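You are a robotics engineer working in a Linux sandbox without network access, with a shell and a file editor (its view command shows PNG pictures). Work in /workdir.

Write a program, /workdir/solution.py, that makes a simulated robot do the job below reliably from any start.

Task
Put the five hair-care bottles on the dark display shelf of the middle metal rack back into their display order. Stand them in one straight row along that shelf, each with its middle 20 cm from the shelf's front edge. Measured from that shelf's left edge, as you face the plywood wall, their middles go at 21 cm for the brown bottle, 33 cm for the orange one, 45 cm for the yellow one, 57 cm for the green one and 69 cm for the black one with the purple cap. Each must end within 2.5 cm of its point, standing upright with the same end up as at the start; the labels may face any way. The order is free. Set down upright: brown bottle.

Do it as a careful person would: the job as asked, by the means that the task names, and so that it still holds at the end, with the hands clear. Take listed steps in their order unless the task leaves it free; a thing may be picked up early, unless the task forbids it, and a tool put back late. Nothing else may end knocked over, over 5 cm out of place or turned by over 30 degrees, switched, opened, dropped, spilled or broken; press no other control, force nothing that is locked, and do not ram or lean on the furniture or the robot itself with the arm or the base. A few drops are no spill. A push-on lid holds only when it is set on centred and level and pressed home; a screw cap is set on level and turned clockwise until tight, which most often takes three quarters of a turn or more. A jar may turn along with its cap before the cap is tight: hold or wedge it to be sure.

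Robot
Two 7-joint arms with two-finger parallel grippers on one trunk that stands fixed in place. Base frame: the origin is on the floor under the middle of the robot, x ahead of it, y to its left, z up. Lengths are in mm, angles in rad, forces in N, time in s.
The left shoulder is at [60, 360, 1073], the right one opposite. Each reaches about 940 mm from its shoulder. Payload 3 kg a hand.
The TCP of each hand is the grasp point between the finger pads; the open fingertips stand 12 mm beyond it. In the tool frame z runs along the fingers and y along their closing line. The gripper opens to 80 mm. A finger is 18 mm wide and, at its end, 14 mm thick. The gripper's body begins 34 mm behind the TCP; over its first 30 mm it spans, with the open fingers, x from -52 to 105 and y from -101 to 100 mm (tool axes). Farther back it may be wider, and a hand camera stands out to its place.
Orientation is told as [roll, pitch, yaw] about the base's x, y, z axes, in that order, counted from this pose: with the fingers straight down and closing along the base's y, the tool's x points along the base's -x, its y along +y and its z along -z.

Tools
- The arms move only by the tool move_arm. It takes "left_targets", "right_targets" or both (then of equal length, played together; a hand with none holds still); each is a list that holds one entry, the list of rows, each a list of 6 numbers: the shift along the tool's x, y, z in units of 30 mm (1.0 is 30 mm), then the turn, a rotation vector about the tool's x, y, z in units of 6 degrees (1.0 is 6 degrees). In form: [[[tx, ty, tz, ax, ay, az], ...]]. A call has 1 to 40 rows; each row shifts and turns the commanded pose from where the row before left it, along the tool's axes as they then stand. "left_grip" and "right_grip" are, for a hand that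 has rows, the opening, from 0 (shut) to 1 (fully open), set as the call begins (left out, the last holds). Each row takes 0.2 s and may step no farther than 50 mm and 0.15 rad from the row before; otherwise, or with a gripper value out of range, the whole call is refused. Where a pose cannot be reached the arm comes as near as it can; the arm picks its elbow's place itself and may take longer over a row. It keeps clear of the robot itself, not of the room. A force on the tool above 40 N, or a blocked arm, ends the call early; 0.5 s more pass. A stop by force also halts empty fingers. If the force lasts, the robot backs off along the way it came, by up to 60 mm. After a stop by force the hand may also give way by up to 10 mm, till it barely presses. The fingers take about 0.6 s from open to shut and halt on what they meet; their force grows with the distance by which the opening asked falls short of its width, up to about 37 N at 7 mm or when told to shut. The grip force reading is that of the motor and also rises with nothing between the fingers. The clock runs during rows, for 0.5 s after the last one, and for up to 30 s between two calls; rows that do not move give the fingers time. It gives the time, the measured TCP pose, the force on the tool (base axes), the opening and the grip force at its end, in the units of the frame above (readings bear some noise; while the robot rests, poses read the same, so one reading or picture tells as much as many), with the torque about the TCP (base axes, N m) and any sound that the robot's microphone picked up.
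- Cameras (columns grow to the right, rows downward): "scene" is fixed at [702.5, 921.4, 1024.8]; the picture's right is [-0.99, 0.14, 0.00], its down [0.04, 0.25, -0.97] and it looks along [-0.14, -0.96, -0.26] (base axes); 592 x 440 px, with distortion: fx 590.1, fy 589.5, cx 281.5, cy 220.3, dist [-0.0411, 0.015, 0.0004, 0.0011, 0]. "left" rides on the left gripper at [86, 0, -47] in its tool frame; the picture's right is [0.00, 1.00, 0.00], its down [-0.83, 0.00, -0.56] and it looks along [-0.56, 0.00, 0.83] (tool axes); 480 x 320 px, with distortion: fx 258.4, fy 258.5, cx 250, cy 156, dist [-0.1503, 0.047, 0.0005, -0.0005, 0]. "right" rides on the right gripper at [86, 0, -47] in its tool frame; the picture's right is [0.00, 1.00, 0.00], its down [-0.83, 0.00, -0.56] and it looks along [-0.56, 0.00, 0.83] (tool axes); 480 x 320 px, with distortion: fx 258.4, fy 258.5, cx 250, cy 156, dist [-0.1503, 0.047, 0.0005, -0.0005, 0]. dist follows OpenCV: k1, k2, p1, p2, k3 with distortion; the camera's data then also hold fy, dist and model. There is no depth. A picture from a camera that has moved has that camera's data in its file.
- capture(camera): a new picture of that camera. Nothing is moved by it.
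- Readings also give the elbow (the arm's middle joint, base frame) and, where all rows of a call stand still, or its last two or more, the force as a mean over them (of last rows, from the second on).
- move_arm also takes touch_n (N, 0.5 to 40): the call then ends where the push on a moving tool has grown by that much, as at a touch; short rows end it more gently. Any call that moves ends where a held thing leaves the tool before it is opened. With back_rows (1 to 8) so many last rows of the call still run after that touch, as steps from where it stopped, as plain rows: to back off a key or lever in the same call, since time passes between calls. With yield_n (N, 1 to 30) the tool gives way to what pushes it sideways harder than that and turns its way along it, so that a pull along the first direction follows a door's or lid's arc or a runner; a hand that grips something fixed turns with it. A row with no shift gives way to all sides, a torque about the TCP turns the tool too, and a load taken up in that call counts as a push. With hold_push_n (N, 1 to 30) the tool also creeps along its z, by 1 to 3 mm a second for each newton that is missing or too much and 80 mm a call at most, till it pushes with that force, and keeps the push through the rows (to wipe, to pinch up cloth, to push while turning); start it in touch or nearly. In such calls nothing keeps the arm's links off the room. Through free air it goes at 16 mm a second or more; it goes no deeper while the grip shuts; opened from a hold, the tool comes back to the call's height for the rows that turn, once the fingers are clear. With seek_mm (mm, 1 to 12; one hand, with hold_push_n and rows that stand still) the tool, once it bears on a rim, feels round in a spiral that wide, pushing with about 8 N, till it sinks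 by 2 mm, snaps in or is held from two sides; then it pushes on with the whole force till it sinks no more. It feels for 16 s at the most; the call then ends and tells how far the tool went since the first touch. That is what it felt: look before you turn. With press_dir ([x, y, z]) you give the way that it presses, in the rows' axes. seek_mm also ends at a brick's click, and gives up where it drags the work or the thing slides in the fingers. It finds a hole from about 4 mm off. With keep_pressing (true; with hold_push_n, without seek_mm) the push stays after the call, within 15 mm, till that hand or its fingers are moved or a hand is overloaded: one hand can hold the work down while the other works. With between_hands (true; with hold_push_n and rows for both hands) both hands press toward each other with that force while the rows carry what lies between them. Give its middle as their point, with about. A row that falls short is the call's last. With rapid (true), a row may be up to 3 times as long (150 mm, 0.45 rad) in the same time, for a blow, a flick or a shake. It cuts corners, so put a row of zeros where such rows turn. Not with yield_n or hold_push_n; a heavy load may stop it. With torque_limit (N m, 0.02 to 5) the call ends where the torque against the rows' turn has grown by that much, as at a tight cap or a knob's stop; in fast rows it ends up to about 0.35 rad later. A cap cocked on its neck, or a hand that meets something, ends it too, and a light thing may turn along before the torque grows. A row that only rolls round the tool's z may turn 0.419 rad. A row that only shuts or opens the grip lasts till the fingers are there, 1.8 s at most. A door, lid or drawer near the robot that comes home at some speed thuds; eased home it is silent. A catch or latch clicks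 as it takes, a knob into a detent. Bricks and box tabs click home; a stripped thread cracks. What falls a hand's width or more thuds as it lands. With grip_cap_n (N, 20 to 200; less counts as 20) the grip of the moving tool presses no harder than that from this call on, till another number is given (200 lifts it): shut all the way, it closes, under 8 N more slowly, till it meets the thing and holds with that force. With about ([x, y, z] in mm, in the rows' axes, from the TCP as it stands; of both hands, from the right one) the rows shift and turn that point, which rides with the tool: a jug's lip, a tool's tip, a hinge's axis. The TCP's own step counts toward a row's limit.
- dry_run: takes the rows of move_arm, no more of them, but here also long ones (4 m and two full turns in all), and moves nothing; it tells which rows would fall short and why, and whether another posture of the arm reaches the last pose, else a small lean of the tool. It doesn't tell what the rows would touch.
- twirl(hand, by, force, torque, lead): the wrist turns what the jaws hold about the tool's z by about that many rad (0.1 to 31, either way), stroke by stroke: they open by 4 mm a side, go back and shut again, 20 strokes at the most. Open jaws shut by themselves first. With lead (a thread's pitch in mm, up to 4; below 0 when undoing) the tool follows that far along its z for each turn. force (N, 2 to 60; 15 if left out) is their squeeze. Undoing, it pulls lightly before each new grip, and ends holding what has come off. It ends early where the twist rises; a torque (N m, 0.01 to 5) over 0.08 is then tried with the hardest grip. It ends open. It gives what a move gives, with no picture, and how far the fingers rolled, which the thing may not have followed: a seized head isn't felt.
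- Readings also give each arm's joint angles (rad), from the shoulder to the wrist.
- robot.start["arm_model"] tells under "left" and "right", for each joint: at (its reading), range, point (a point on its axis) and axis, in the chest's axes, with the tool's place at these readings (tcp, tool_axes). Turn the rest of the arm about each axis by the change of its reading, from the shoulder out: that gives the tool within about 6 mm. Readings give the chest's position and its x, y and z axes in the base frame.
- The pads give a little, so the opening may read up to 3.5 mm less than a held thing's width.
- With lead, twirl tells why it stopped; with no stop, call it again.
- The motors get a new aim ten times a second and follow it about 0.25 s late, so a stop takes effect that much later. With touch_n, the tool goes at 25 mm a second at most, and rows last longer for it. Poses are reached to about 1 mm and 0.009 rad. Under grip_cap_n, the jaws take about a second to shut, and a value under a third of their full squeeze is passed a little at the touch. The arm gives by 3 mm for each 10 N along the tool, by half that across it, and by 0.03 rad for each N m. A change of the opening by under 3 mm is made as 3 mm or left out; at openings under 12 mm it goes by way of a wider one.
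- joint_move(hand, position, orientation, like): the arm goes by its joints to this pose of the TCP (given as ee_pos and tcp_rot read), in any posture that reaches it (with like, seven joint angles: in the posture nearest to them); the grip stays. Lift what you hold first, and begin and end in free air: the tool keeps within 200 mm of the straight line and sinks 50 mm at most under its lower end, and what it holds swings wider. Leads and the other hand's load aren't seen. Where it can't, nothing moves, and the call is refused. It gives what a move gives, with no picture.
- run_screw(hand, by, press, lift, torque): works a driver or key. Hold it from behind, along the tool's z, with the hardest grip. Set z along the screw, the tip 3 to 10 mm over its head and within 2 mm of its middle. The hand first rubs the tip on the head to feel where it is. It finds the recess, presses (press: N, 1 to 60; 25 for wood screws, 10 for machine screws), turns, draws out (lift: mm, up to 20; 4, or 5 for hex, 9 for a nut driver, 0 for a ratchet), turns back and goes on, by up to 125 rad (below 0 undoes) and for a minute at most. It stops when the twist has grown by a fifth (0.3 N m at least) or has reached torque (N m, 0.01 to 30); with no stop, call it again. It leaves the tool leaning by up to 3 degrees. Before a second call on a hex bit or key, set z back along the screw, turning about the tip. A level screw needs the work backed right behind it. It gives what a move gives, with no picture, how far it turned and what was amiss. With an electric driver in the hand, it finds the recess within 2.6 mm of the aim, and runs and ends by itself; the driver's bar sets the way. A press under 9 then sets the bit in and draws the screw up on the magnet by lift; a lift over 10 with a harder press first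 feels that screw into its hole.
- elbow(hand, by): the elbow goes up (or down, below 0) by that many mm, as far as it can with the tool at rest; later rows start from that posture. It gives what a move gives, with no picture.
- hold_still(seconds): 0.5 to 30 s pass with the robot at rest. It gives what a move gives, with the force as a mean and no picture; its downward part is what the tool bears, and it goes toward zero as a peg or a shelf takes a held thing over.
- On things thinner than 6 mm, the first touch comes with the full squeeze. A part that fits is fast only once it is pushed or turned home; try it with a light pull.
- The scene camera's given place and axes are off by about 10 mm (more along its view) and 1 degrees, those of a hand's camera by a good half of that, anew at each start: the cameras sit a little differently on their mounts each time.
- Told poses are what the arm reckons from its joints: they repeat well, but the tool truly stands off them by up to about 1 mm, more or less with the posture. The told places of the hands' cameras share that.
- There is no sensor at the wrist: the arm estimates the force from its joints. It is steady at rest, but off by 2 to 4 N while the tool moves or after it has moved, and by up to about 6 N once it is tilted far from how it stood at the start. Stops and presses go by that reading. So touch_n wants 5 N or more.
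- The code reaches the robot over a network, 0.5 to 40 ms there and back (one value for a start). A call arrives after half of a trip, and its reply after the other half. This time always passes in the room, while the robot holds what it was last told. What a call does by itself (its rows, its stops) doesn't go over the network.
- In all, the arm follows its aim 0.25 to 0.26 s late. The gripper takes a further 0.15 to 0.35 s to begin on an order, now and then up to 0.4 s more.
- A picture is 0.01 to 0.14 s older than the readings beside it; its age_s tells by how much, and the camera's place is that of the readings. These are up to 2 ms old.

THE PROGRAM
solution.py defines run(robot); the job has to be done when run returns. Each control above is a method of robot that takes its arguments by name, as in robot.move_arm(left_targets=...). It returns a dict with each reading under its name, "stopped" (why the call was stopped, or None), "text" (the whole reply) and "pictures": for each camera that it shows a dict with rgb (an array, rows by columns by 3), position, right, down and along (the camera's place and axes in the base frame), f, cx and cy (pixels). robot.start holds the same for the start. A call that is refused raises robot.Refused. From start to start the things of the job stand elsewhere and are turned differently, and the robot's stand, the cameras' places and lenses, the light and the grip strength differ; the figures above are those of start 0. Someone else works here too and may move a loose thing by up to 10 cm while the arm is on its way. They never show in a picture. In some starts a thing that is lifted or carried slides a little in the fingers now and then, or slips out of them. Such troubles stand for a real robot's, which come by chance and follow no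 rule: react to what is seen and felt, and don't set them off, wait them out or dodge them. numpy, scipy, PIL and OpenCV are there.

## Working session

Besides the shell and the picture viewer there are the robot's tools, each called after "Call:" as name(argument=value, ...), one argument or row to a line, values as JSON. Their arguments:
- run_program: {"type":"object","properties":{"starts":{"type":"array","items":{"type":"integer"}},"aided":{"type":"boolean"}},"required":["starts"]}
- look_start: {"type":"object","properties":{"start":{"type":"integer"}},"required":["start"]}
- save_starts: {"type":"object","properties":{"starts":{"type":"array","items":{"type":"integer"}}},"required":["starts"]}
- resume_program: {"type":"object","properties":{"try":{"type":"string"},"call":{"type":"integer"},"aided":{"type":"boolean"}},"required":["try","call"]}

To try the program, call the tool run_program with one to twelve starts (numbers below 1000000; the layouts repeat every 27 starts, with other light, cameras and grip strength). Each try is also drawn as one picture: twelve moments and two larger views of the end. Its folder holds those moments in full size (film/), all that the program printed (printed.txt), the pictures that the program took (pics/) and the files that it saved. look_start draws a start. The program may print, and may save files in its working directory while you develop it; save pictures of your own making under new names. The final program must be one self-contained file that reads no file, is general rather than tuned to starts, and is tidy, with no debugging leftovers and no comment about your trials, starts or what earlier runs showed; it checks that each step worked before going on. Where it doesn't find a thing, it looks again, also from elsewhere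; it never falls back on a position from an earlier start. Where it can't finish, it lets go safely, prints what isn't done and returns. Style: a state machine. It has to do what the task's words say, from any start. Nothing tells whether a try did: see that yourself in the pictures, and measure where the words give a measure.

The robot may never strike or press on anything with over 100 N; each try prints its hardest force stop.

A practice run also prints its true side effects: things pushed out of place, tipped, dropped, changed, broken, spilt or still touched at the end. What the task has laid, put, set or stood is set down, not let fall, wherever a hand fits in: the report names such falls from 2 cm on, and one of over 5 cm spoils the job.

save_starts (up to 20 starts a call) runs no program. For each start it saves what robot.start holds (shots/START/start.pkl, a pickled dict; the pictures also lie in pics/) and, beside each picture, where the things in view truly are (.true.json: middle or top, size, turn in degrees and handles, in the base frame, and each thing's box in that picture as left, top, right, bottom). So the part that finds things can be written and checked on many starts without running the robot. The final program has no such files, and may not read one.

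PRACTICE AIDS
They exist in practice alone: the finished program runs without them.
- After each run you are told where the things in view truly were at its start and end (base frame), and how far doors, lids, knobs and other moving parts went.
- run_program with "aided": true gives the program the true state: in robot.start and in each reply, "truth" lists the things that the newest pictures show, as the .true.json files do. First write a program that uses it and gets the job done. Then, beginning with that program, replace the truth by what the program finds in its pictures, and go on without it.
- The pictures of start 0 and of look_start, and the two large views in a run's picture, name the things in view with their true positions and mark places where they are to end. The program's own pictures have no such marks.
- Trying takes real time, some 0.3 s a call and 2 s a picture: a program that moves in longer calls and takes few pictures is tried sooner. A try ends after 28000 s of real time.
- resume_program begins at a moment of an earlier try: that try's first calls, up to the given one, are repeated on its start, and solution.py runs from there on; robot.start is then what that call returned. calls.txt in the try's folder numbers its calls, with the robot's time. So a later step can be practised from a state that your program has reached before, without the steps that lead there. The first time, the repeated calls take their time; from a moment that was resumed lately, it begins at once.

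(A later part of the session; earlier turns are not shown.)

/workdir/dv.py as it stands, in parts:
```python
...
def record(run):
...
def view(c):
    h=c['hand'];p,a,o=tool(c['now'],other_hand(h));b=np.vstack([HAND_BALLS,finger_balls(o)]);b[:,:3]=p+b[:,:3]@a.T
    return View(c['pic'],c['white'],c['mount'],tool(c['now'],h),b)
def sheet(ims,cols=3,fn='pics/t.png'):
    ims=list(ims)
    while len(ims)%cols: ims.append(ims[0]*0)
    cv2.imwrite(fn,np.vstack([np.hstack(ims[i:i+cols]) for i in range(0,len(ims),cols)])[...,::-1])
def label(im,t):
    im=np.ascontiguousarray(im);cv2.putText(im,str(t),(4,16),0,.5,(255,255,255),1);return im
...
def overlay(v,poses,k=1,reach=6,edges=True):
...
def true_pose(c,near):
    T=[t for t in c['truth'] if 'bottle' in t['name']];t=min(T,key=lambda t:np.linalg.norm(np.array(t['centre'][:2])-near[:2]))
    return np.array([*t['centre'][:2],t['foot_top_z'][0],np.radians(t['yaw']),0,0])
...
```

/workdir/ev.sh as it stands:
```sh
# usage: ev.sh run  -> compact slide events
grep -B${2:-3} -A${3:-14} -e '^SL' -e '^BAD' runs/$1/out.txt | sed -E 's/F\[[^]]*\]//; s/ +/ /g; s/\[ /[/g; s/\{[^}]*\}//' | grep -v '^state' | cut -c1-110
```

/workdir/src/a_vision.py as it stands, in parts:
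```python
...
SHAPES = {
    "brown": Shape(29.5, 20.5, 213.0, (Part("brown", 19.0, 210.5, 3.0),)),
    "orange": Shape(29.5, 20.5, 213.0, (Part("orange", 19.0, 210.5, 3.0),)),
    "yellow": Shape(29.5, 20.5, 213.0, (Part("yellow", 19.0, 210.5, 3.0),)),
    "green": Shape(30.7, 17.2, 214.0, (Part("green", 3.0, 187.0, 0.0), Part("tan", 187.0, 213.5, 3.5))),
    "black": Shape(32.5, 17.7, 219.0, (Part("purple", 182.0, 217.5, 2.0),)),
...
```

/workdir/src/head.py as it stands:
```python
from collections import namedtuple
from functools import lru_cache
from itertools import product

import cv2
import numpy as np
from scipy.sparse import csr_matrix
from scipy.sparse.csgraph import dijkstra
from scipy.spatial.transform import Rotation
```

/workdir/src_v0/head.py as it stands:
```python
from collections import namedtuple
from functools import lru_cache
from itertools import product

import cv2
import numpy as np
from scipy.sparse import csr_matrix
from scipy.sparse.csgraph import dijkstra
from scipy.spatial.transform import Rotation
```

Call:
run_program(
  starts=[6,8,9,11,12,14,19,20],
  aided=true,
)

```text
start 6: the program ran to its end; ended at 233 s after 263 calls; force stops 0; side effects: none; picture: runs/011_start6/film.png
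truly, at the start (base frame, mm): conditioner bottle middle [578.0, -73.0, 706.0], turned -28.0 degrees; middle rack display shelf top [678.0, -1.0, 600.0], turned -90.0 degrees; conditioner bottle middle [576.0, 277.0, 706.0], turned 150.0 degrees; conditioner bottle middle [614.0, 112.0, 706.0], turned 176.0 degrees; shampoo bottle middle [578.0, -219.0, 703.0], turned 0.0 degrees; shampoo bottle middle [610.0, -144.0, 705.0], turned 0.0 degrees; flip lid middle [578.0, -219.0, 810.0], turned to -0.0 degrees (shut 0.0, open 165.0); flip lid middle [610.0, -144.0, 815.0], turned to -0.0 degrees (shut 0.0, open 165.0); flip lid middle [576.0, 277.0, 605.0], turned to 0.0 degrees (shut 0.0, open 165.0); flip lid middle [614.0, 112.0, 605.0], turned to 0.0 degrees (shut 0.0, open 165.0); flip lid middle [578.0, -74.0, 605.0], turned to 0.0 degrees (shut 0.0, open 165.0)
truly, at the end (base frame, mm): conditioner bottle middle [703.0, 0.0, 706.0], turned 21.0 degrees; middle rack display shelf top [678.0, -1.0, 600.0], turned -90.0 degrees; conditioner bottle middle [702.0, 120.0, 706.0], turned 178.0 degrees; conditioner bottle middle [701.0, 241.0, 706.0], turned -152.0 degrees; shampoo bottle middle [701.0, -121.0, 703.0], turned -44.0 degrees; shampoo bottle middle [702.0, -240.0, 705.0], turned -1.0 degrees; flip lid middle [702.0, -240.0, 815.0], turned to -0.0 degrees (shut 0.0, open 165.0); flip lid middle [700.0, -122.0, 810.0], turned to -0.0 degrees (shut 0.0, open 165.0)
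truly, parts that move: flip lid turns from 0 (shut) to 165 (open) degrees: -0 at the start, -0 to -0 on the way, -0 at the end; flip lid turns from 0 (shut) to 165 (open) degrees: -0 at the start, -0 to -0 on the way, -0 at the end; flip lid turns from 0 (shut) to 165 (open) degrees: 0 at the start, 0 to 0 on the way, 0 at the end; flip lid turns from 0 (shut) to 165 (open) degrees: 0 at the start, 0 to 0 on the way, 0 at the end; flip lid turns from 0 (shut) to 165 (open) degrees: 0 at the start, 0 to 0 on the way, 0 at the end; flip lid turns from 0 (shut) to 165 (open) degrees: 0 at the start, 0 to 0 on the way, 0 at the end; flip lid turns from 0 (shut) to 165 (open) degrees: 0 at the start, 0 to 0 on the way, 0 at the end; flip lid turns from 0 (shut) to 165 (open) degrees: 0 at the start, 0 to 0 on the way, 0 at the end
end {'brown': [-0.1, 2.4], 'orange': [0.9, 0.3], 'yellow': [-2.0, 2.2], 'green': [-1.0, -1.4], 'black': [0.2, 0.5]}

start 8: the program ran to its end; ended at 281 s after 298 calls; force stops 0; side effects: none; picture: runs/011_start8/film.png
truly, at the start (base frame, mm): conditioner bottle middle [688.0, -5.0, 706.0], turned -82.0 degrees; middle rack display shelf top [779.0, 50.0, 600.0], turned -90.0 degrees; conditioner bottle middle [682.0, 290.0, 706.0], turned -1.0 degrees; conditioner bottle middle [727.0, 169.0, 706.0], turned 98.0 degrees; shampoo bottle middle [739.0, -242.0, 703.0], turned 0.0 degrees; shampoo bottle middle [731.0, -151.0, 705.0], turned 0.0 degrees; flip lid middle [731.0, -151.0, 815.0], turned to -0.0 degrees (shut 0.0, open 165.0); flip lid middle [739.0, -242.0, 810.0], turned to -0.0 degrees (shut 0.0, open 165.0); flip lid middle [682.0, 290.0, 605.0], turned to 0.0 degrees (shut 0.0, open 165.0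); flip lid middle [727.0, 169.0, 605.0], turned to 0.0 degrees (shut 0.0, open 165.0); flip lid middle [688.0, -5.0, 605.0], turned to 0.0 degrees (shut 0.0, open 165.0)
truly, at the end (base frame, mm): conditioner bottle middle [799.0, 50.0, 706.0], turned -11.0 degrees; middle rack display shelf top [779.0, 50.0, 600.0], turned -90.0 degrees; conditioner bottle middle [802.0, 168.0, 706.0], turned -3.0 degrees; conditioner bottle middle [800.0, 289.0, 706.0], turned 95.0 degrees; shampoo bottle middle [801.0, -72.0, 703.0], turned -29.0 degrees; shampoo bottle middle [801.0, -189.0, 705.0], turned 3.0 degrees; flip lid middle [801.0, -189.0, 815.0], turned to -0.0 degrees (shut 0.0, open 165.0)
truly, parts that move: flip lid turns from 0 (shut) to 165 (open) degrees: -0 at the start, -0 to -0 on the way, -0 at the end; flip lid turns from 0 (shut) to 165 (open) degrees: -0 at the start, -0 to -0 on the way, -0 at the end; flip lid turns from 0 (shut) to 165 (open) degrees: 0 at the start, 0 to 0 on the way, 0 at the end; flip lid turns from 0 (shut) to 165 (open) degrees: 0 at the start, 0 to 0 on the way, 0 at the end; flip lid turns from 0 (shut) to 165 (open) degrees: 0 at the start, 0 to 0 on the way, 0 at the end; flip lid turns from 0 (shut) to 165 (open) degrees: 0 at the start, 0 to 0 on the way, 0 at the end; flip lid turns from 0 (shut) to 165 (open) degrees: 0 at the start, 0 to 0 on the way, 0 at the end; flip lid turns from 0 (shut) to 165 (open) degrees: 0 at the start, 0 to 0 on the way, 0 at the end
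end {'brown': [-0.4, 1.0], 'orange': [0.8, -0.3], 'yellow': [-0.9, 1.6], 'green': [-0.5, -1.8], 'black': [-0.2, 1.3]}

start 9: the program ran to its end; ended at 277 s after 314 calls; force stops 0; side effects: none; picture: runs/011_start9/film.png
truly, at the start (base frame, mm): conditioner bottle middle [758.0, 85.0, 706.0], turned 173.0 degrees; middle rack display shelf top [779.0, 0.0, 600.0], turned -90.0 degrees; conditioner bottle middle [883.0, 221.0, 706.0], turned -60.0 degrees; conditioner bottle middle [654.0, 186.0, 706.0], turned 148.0 degrees; shampoo bottle middle [705.0, -197.0, 703.0], turned 0.0 degrees; shampoo bottle middle [690.0, -109.0, 705.0], turned 0.0 degrees; flip lid middle [705.0, -197.0, 810.0], turned to -0.0 degrees (shut 0.0, open 165.0); flip lid middle [690.0, -109.0, 815.0], turned to -0.0 degrees (shut 0.0, open 165.0); flip lid middle [654.0, 186.0, 605.0], turned to 0.0 degrees (shut 0.0, open 165.0); flip lid middle [758.0, 85.0, 605.0], turned to 0.0 degrees (shut 0.0, open 165.0)
truly, at the end (base frame, mm): conditioner bottle middle [803.0, 0.0, 706.0], turned 157.0 degrees; middle rack display shelf top [779.0, 0.0, 600.0], turned -90.0 degrees; conditioner bottle middle [799.0, 119.0, 706.0], turned 50.0 degrees; conditioner bottle middle [800.0, 242.0, 706.0], turned 175.0 degrees; shampoo bottle middle [800.0, -121.0, 703.0], turned -42.0 degrees; shampoo bottle middle [801.0, -240.0, 705.0], turned -1.0 degrees; flip lid middle [801.0, -240.0, 815.0], turned to -0.0 degrees (shut 0.0, open 165.0)
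truly, parts that move: flip lid turns from 0 (shut) to 165 (open) degrees: -0 at the start, -0 to -0 on the way, -0 at the end; flip lid turns from 0 (shut) to 165 (open) degrees: -0 at the start, -0 to -0 on the way, -0 at the end; flip lid turns from 0 (shut) to 165 (open) degrees: 0 at the start, 0 to 0 on the way, 0 at the end; flip lid turns from 0 (shut) to 165 (open) degrees: 0 at the start, 0 to 0 on the way, 0 at the end; flip lid turns from 0 (shut) to 165 (open) degrees: 0 at the start, 0 to 0 on the way, 0 at the end; flip lid turns from 0 (shut) to 165 (open) degrees: 0 at the start, 0 to 0 on the way, 0 at the end; flip lid turns from 0 (shut) to 165 (open) degrees: 0 at the start, 0 to 0 on the way, 0 at the end; flip lid turns from 0 (shut) to 165 (open) degrees: 0 at the start, 0 to 0 on the way, 0 at the end
end {'brown': [-1.9, -0.3], 'orange': [-1.9, -0.2], 'yellow': [0.7, -0.5], 'green': [-0.9, -1.0], 'black': [-0.5, -1.0]}

start 11: the program ran to its end; ended at 249 s after 277 calls; force stops 0; side effects: none; picture: runs/011_start11/film.png
truly, at the start (base frame, mm): conditioner bottle middle [729.0, 63.0, 706.0], turned -48.0 degrees; middle rack display shelf top [779.0, 0.0, 600.0], turned -90.0 degrees; conditioner bottle middle [635.0, 334.0, 706.0], turned 108.0 degrees; conditioner bottle middle [644.0, 147.0, 706.0], turned 24.0 degrees; shampoo bottle middle [668.0, -236.0, 703.0], turned 0.0 degrees; shampoo bottle middle [715.0, -166.0, 705.0], turned 0.0 degrees; flip lid middle [668.0, -236.0, 810.0], turned to -0.0 degrees (shut 0.0, open 165.0); flip lid middle [715.0, -166.0, 815.0], turned to -0.0 degrees (shut 0.0, open 165.0); flip lid middle [644.0, 147.0, 605.0], turned to 0.0 degrees (shut 0.0,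 open 165.0); flip lid middle [635.0, 334.0, 605.0], turned to 0.0 degrees (shut 0.0, open 165.0); flip lid middle [729.0, 63.0, 605.0], turned to 0.0 degrees (shut 0.0, open 165.0)
truly, at the end (base frame, mm): conditioner bottle middle [801.0, 1.0, 706.0], turned -17.0 degrees; middle rack display shelf top [779.0, 0.0, 600.0], turned -90.0 degrees; conditioner bottle middle [800.0, 121.0, 706.0], turned 3.0 degrees; conditioner bottle middle [802.0, 240.0, 706.0], turned 11.0 degrees; shampoo bottle middle [801.0, -119.0, 703.0], turned -44.0 degrees; shampoo bottle middle [802.0, -240.0, 705.0], turned 0.0 degrees; flip lid middle [802.0, -240.0, 815.0], turned to -0.0 degrees (shut 0.0, open 165.0)
truly, parts that move: flip lid turns from 0 (shut) to 165 (open) degrees: -0 at the start, -0 to -0 on the way, -0 at the end; flip lid turns from 0 (shut) to 165 (open) degrees: -0 at the start, -0 to -0 on the way, -0 at the end; flip lid turns from 0 (shut) to 165 (open) degrees: 0 at the start, 0 to 0 on the way, 0 at the end; flip lid turns from 0 (shut) to 165 (open) degrees: 0 at the start, 0 to 0 on the way, 0 at the end; flip lid turns from 0 (shut) to 165 (open) degrees: 0 at the start, 0 to 0 on the way, 0 at the end; flip lid turns from 0 (shut) to 165 (open) degrees: 0 at the start, 0 to 0 on the way, 0 at the end; flip lid turns from 0 (shut) to 165 (open) degrees: 0 at the start, 0 to 0 on the way, 0 at the end; flip lid turns from 0 (shut) to 165 (open) degrees: 0 at the start, 0 to 0 on the way, 0 at the end
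end {'brown': [1.0, 0.5], 'orange': [-2.0, 1.1], 'yellow': [-0.3, 2.0], 'green': [-0.5, -0.5], 'black': [-0.3, -0.1]}

start 12: the program ran to its end; ended at 288 s after 323 calls; force stops 0; side effects: none; picture: runs/011_start12/film.png
truly, at the start (base frame, mm): conditioner bottle middle [638.0, 21.0, 706.0], turned 97.0 degrees; conditioner bottle middle [687.0, 194.0, 706.0], turned 138.0 degrees; conditioner bottle middle [588.0, 131.0, 706.0], turned 103.0 degrees; shampoo bottle middle [602.0, -217.0, 703.0], turned 0.0 degrees; shampoo bottle middle [590.0, -160.0, 705.0], turned 0.0 degrees; flip lid middle [602.0, -217.0, 810.0], turned to -0.0 degrees (shut 0.0, open 165.0); flip lid middle [590.0, -160.0, 815.0], turned to -0.0 degrees (shut 0.0, open 165.0); flip lid middle [687.0, 194.0, 605.0], turned to 0.0 degrees (shut 0.0, open 165.0); flip lid middle [638.0, 21.0, 605.0], turned to 0.0 degrees (shut 0.0, open 165.0)
truly, at the end (base frame, mm): conditioner bottle middle [753.0, 0.0, 706.0], turned 13.0 degrees; middle rack display shelf top [728.0, 0.0, 600.0], turned -90.0 degrees; conditioner bottle middle [751.0, 117.0, 706.0], turned 180.0 degrees; conditioner bottle middle [751.0, 239.0, 706.0], turned -180.0 degrees; shampoo bottle middle [754.0, -121.0, 703.0], turned -88.0 degrees; shampoo bottle middle [752.0, -241.0, 705.0], turned 1.0 degrees; flip lid middle [752.0, -241.0, 815.0], turned to -0.0 degrees (shut 0.0, open 165.0); flip lid middle [753.0, -121.0, 810.0], turned to -0.0 degrees (shut 0.0, open 165.0)
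truly, parts that move: flip lid turns from 0 (shut) to 165 (open) degrees: -0 at the start, -0 to -0 on the way, -0 at the end; flip lid turns from 0 (shut) to 165 (open) degrees: -0 at the start, -0 to -0 on the way, -0 at the end; flip lid turns from 0 (shut) to 165 (open) degrees: 0 at the start, 0 to 0 on the way, 0 at the end; flip lid turns from 0 (shut) to 165 (open) degrees: 0 at the start, 0 to 0 on the way, 0 at the end; flip lid turns from 0 (shut) to 165 (open) degrees: 0 at the start, 0 to 0 on the way, 0 at the end; flip lid turns from 0 (shut) to 165 (open) degrees: 0 at the start, 0 to 0 on the way, 0 at the end; flip lid turns from 0 (shut) to 165 (open) degrees: 0 at the start, 0 to 0 on the way, 0 at the end; flip lid turns from 0 (shut) to 165 (open) degrees: 0 at the start, 0 to 0 on the way, 0 at the end
SLID yellow
SLID green
end {'brown': [-0.5, -0.6], 'orange': [-2.1, -3.3], 'yellow': [0.4, 0.7], 'green': [3.3, -0.0], 'black': [0.9, -0.3]}

start 14: the program ran to its end; ended at 271 s after 301 calls; force stops 0; side effects: none; picture: runs/011_start14/film.png
truly, at the start (base frame, mm): conditioner bottle middle [665.0, -11.0, 706.0], turned 15.0 degrees; middle rack display shelf top [728.0, -1.0, 600.0], turned -90.0 degrees; conditioner bottle middle [640.0, 271.0, 706.0], turned -91.0 degrees; conditioner bottle middle [617.0, 81.0, 706.0], turned -116.0 degrees; shampoo bottle middle [702.0, -254.0, 703.0], turned 0.0 degrees; shampoo bottle middle [631.0, -76.0, 705.0], turned 0.0 degrees; flip lid middle [702.0, -254.0, 810.0], turned to -0.0 degrees (shut 0.0, open 165.0); flip lid middle [631.0, -76.0, 815.0], turned to -0.0 degrees (shut 0.0, open 165.0); flip lid middle [640.0, 271.0, 605.0], turned to 0.0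 degrees (shut 0.0, open 165.0); flip lid middle [617.0, 81.0, 605.0], turned to 0.0 degrees (shut 0.0, open 165.0); flip lid middle [665.0, -12.0, 605.0], turned to 0.0 degrees (shut 0.0, open 165.0)
truly, at the end (base frame, mm): conditioner bottle middle [752.0, 0.0, 706.0], turned 69.0 degrees; middle rack display shelf top [728.0, -1.0, 600.0], turned -90.0 degrees; conditioner bottle middle [752.0, 120.0, 706.0], turned -29.0 degrees; conditioner bottle middle [749.0, 240.0, 706.0], turned -176.0 degrees; shampoo bottle middle [752.0, -121.0, 703.0], turned 17.0 degrees; shampoo bottle middle [746.0, -241.0, 705.0], turned 1.0 degrees; flip lid middle [746.0, -241.0, 815.0], turned to -0.0 degrees (shut 0.0, open 165.0); flip lid middle [753.0, -122.0, 810.0], turned to -0.0 degrees (shut 0.0, open 165.0)
truly, parts that move: flip lid turns from 0 (shut) to 165 (open) degrees: -0 at the start, -0 to -0 on the way, -0 at the end; flip lid turns from 0 (shut) to 165 (open) degrees: -0 at the start, -0 to -0 on the way, -0 at the end; flip lid turns from 0 (shut) to 165 (open) degrees: 0 at the start, 0 to 0 on the way, 0 at the end; flip lid turns from 0 (shut) to 165 (open) degrees: 0 at the start, 0 to 0 on the way, 0 at the end; flip lid turns from 0 (shut) to 165 (open) degrees: 0 at the start, 0 to 0 on the way, 0 at the end; flip lid turns from 0 (shut) to 165 (open) degrees: -0 at the start, -0 to -0 on the way, -0 at the end; flip lid turns from 0 (shut) to 165 (open) degrees: -0 at the start, -0 to -0 on the way, -0 at the end; flip lid turns from 0 (shut) to 165 (open) degrees: -0 at the start, -0 to -0 on the way, -0 at the end
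SLID black
SLID black
end {'brown': [-1.5, 0.1], 'orange': [0.8, -0.5], 'yellow': [0.1, -0.5], 'green': [1.3, -1.5], 'black': [-5.5, -1.5]}

start 19: the program ran to its end; ended at 612 s after 690 calls; force stops 0; side effects: none; picture: runs/011_start19/film.png
truly, at the start (base frame, mm): conditioner bottle middle [588.0, 69.0, 706.0], turned -47.0 degrees; middle rack display shelf top [728.0, 100.0, 600.0], turned -90.0 degrees; conditioner bottle middle [762.0, 366.0, 706.0], turned -41.0 degrees; conditioner bottle middle [612.0, 164.0, 706.0], turned 134.0 degrees; shampoo bottle middle [649.0, -262.0, 703.0], turned 0.0 degrees; shampoo bottle middle [691.0, -84.0, 705.0], turned 0.0 degrees; flip lid middle [649.0, -262.0, 810.0], turned to -0.0 degrees (shut 0.0, open 165.0); flip lid middle [691.0, -84.0, 815.0], turned to -0.0 degrees (shut 0.0, open 165.0); flip lid middle [612.0, 164.0, 605.0], turned to 0.0 degrees (shut 0.0, open 165.0); flip lid middle [762.0, 366.0, 605.0], turned to 0.0 degrees (shut 0.0, open 165.0); flip lid middle [588.0, 69.0, 605.0], turned to 0.0 degrees (shut 0.0, open 165.0)
truly, at the end (base frame, mm): conditioner bottle middle [750.0, 100.0, 706.0], turned 1.0 degrees; middle rack display shelf top [728.0, 100.0, 600.0], turned -90.0 degrees; conditioner bottle middle [750.0, 221.0, 706.0], turned 3.0 degrees; conditioner bottle middle [748.0, 339.0, 706.0], turned 179.0 degrees; shampoo bottle middle [649.0, -262.0, 703.0], turned 0.0 degrees; shampoo bottle middle [751.0, -140.0, 705.0], turned 0.0 degrees; flip lid middle [649.0, -262.0, 810.0], turned to -0.0 degrees (shut 0.0, open 165.0); flip lid middle [751.0, -141.0, 815.0], turned to -0.0 degrees (shut 0.0, open 165.0)
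truly, parts that move: flip lid turns from 0 (shut) to 165 (open) degrees: -0 at the start, -0 to -0 on the way, -0 at the end; flip lid turns from 0 (shut) to 165 (open) degrees: -0 at the start, -0 to -0 on the way, -0 at the end; flip lid turns from 0 (shut) to 165 (open) degrees: 0 at the start, 0 to 0 on the way, 0 at the end; flip lid turns from 0 (shut) to 165 (open) degrees: 0 at the start, 0 to 0 on the way, 0 at the end; flip lid turns from 0 (shut) to 165 (open) degrees: 0 at the start, 0 to 0 on the way, 0 at the end; flip lid turns from 0 (shut) to 165 (open) degrees: -0 at the start, -0 to -0 on the way, -0 at the end; flip lid turns from 0 (shut) to 165 (open) degrees: -0 at the start, -0 to -0 on the way, -0 at the end; flip lid turns from 0 (shut) to 165 (open) degrees: -0 at the start, -0 to -0 on the way, -0 at the end
SLID yellow
SLID yellow

start 20: the program ran to its end; ended at 288 s after 321 calls; force stops 0; side effects: none; picture: runs/011_start20/film.png
truly, at the start (base frame, mm): conditioner bottle middle [637.0, -15.0, 706.0], turned -57.0 degrees; middle rack display shelf top [728.0, 0.0, 600.0], turned -90.0 degrees; conditioner bottle middle [579.0, 186.0, 706.0], turned 8.0 degrees; conditioner bottle middle [655.0, 75.0, 706.0], turned -41.0 degrees; shampoo bottle middle [671.0, -320.0, 703.0], turned 0.0 degrees; shampoo bottle middle [622.0, -207.0, 705.0], turned 0.0 degrees; flip lid middle [622.0, -207.0, 815.0], turned to -0.0 degrees (shut 0.0, open 165.0); flip lid middle [671.0, -320.0, 810.0], turned to -0.0 degrees (shut 0.0, open 165.0); flip lid middle [579.0, 186.0, 605.0], turned to 0.0 degrees (shut 0.0, open 165.0); flip lid middle [655.0, 75.0, 605.0], turned to 0.0 degrees (shut 0.0, open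 165.0); flip lid middle [637.0, -15.0, 605.0], turned to 0.0 degrees (shut 0.0, open 165.0)
truly, at the end (base frame, mm): conditioner bottle middle [752.0, 1.0, 706.0], turned 2.0 degrees; middle rack display shelf top [728.0, 0.0, 600.0], turned -90.0 degrees; conditioner bottle middle [752.0, 120.0, 706.0], turned -23.0 degrees; conditioner bottle middle [751.0, 242.0, 706.0], turned 1.0 degrees; shampoo bottle middle [750.0, -118.0, 703.0], turned 16.0 degrees; shampoo bottle middle [751.0, -238.0, 705.0], turned 0.0 degrees; flip lid middle [751.0, -238.0, 815.0], turned to -0.0 degrees (shut 0.0, open 165.0); flip lid middle [750.0, -118.0, 810.0], turned to -0.0 degrees (shut 0.0, open 165.0)
truly, parts that move: flip lid turns from 0 (shut) to 165 (open) degrees: -0 at the start, -0 to -0 on the way, -0 at the end; flip lid turns from 0 (shut) to 165 (open) degrees: -0 at the start, -0 to -0 on the way, -0 at the end; flip lid turns from 0 (shut) to 165 (open) degrees: 0 at the start, 0 to 0 on the way, 0 at the end; flip lid turns from 0 (shut) to 165 (open) degrees: 0 at the start, 0 to 0 on the way, 0 at the end; flip lid turns from 0 (shut) to 165 (open) degrees: 0 at the start, 0 to 0 on the way, 0 at the end; flip lid turns from 0 (shut) to 165 (open) degrees: -0 at the start, -0 to -0 on the way, -0 at the end; flip lid turns from 0 (shut) to 165 (open) degrees: -0 at the start, -0 to -0 on the way, -0 at the end; flip lid turns from 0 (shut) to 165 (open) degrees: -0 at the start, -0 to -0 on the way, -0 at the end
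SLID yellow
SLID yellow
end {'brown': [-0.6, 0.9], 'orange': [0.4, -1.1], 'yellow': [1.2, 0.1], 'green': [-0.4, 0.1], 'black': [-0.0, 0.2]}
```

```bash
cd /workdir; f=runs/011_start19/out.txt; n=$(grep -n "plan ('right', 'green'" $f | head -1 | cut -d: -f1); tail -n +$n $f | sed -E 's/F\[[^]]*\]//; s/(\.[0-9]{2})[0-9]+/\1/g; s/ +/ /g; s/\[ /[/g' | cut -c1-170 | head -34; for s in 6 8 9 11 12 14 20; do echo S$s; grep -e missing -e moved runs/011_start$s/out.txt | sed -E 's/(\.[0-9]{2})[0-9]+/\1/g; s/ +/ /g' | cut -c1-110 | head -4; done
```

```text
plan ('right', 'green', array([648.73, -261.3 , 790.21, 1.56, 0.49]), True, True, [[641.0, -142.0, 2.1], [750.0, -20.0, 2.1]])
state approach
 #268 246.3s l [419.8 319.6 1020.3] [0. -0.1 -0.49] o69.4 g0.0 
 #269 250.4s r [648.4 -261.6 890.8] [0. 0.49 1.56] o62.9 g0.0 
 #270 251.5s {'right_grip': 1.0} r [648.5 -261.4 890.7] [0. 0.49 1.56] o79.9 g0.1 
state descend
 #273 253.4s r [650.1 -261.5 836. ] [0. 0.49 1.57] o79.9 g0.0 
 #276 256.7s {'touch_n': 8.0} r [650.1 -262.6 790.2] [0. 0.49 1.59] o79.9 g0.0 
 between 8 17 [-11.86 22.52]
state withdraw
 #278 259.3s r [649.7 -262.5 890.4] [0. 0.49 1.59] o79.9 g0.1 
state choose
plan ('right', 'green', array([649.36, -261.99, 790.21, 1.58, 0.49]), True, True, [[641.0, -142.0, 2.1], [750.0, -20.0, 2.1]])
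state approach
 #281 261.1s {'right_grip': 1.0} r [649.8 -262.5 890.3] [0. 0.49 1.59] o79.9 g0.0 
state descend
 #284 263.0s r [649.7 -262.5 837.1] [0. 0.49 1.57] o79.9 g0.2 
 #287 266.3s {'touch_n': 8.0} r [650.4 -262.2 790.1] [0. 0.49 1.59] o79.9 g0.0 
 between 7 16 [-4.71 22.5 ]
state withdraw
 #289 268.8s r [650.1 -262.2 891.2] [-0. 0.49 1.59] o79.9 g0.1 
state choose
plan ('right', 'green', array([649.68, -261.83, 790.21, 1.57, 0.49]), True, True, [[641.0, -142.0, 2.1], [750.0, -20.0, 2.1]])
state approach
 #292 270.7s {'right_grip': 1.0} r [650. -262.1 891. ] [-0. 0.49 1.59] o79.9 g0.0 
state descend
 #295 272.6s r [649.6 -262.2 836.6] [0. 0.49 1.57] o79.9 g0.1 
 #298 275.8s {'touch_n': 8.0} r [650.8 -261.9 790. ] [0. 0.49 1.57] o79.9 g0.2 
 between 8 16 [0.26 22.39]
state withdraw
 #300 278.4s r [650.7 -261.7 890.4] [0. 0.49 1.57] o79.9 g0.2 
state choose
plan ('right', 'green', array([649.93, -261.76, 790.21, 1.57, 0.49]), True, True, [[641.0, -142.0, 2.1], [750.0, -20.0, 2.1]])
state approach
S6
S8
 moved yellow 5.88 -0.60 46 64 [693.44 -6.61 598.59 -2.04 0. 0. ] [0.2 0.33 0. 0.02 0. 0. ]
 moved yellow 4.14 0.51 70 125 [689.33 -6.09 598.59 1.62 0. 0. ] [0.28 0.5 0. 0.03 0. 0. ]
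S9
 moved yellow 21.14 -0.03 89 128 [800.74 -0.5 598.8 -0.43 0. 0. ] [0.22 0.19 0. 0.02 0. 0. ]
 missing brown 4 64 (3, 88, array([807.39, 245.41, 598.8 , 1.27, 0. , 0. ]))
 missing brown 15 84 (15, 80, array([797.76, 241.09, 598.8 , -0.61, 0. , 0. ]))
 missing brown 9 65 (29, 89, array([806.65, 237.74, 598.8 , 1.53, 0. , 0. ]))
S11
S12
S14
S20
```

```bash
cd /workdir; grep -B12 -A2 'moved yellow' runs/011_start9/out.txt | sed -E 's/F\[[^]]*\]//; s/(\.[0-9]{2})[0-9]+/\1/g; s/ +/ /g; s/\[ /[/g' | cut -c1-120; python - <<'E'
from dv import *
ims=[]
def add(run,n,name,near):
    st,caps,cal,R=record(run);c=caps[n];v=view(c);p=true_pose(c,np.array(near))
    ims.append(label(overlay(v,{name:p}),f'{run} {n}'));ims.append(np.repeat(v.masks[SHAPES[name].parts[0].colour][::-1,::-1,None]*255,3,2))
add('011_start19',277,'green',[649,-262]);add('010_start4',206,'yellow',[662,15])
sheet(ims,2)
E
```

```text
 held 0 0 [0. 0.]
state set_down
 #195 174.4s {'touch_n': 7.0} r [799.8 0.6 794.1] [0. -0.48 -0.39] o43.1 g28.9 
 truth cond [803. 0. 706.] yaw 157.0 tilt 0 [600.0, 813.0]
 #197 176.9s {'right_grip': 0.64} r [799.7 0.5 794. ] [0. -0.48 -0.39] o51.0 g0.1 
state steady
 steady 7 13 [18.09 -13.52]
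 #199 179.1s r [817.7 -12.5 792.3] [0. -0.48 -0.39] o51.2 g0.1 
state release
 #200 180.0s {'right_grip': 0.86} r [817.7 -12.5 792.2] [0. -0.48 -0.39] o69.2 g0.1 
state withdraw
 #201 182.3s r [817.1 -12.5 889.5] [0. -0.49 -0.39] o69.2 g0.0 
 moved yellow 21.14 -0.03 89 128 [800.74 -0.5 598.8 -0.43 0. 0. ] [0.22 0.19 0. 0.02 0. 0. ]
state choose
plan ('left', 'orange', array([880.7 , 222.44, 791.35, -1. , -0.35]), False, True, [[873.0, 303.0, 0.1], [795.0, 329.0, 
```

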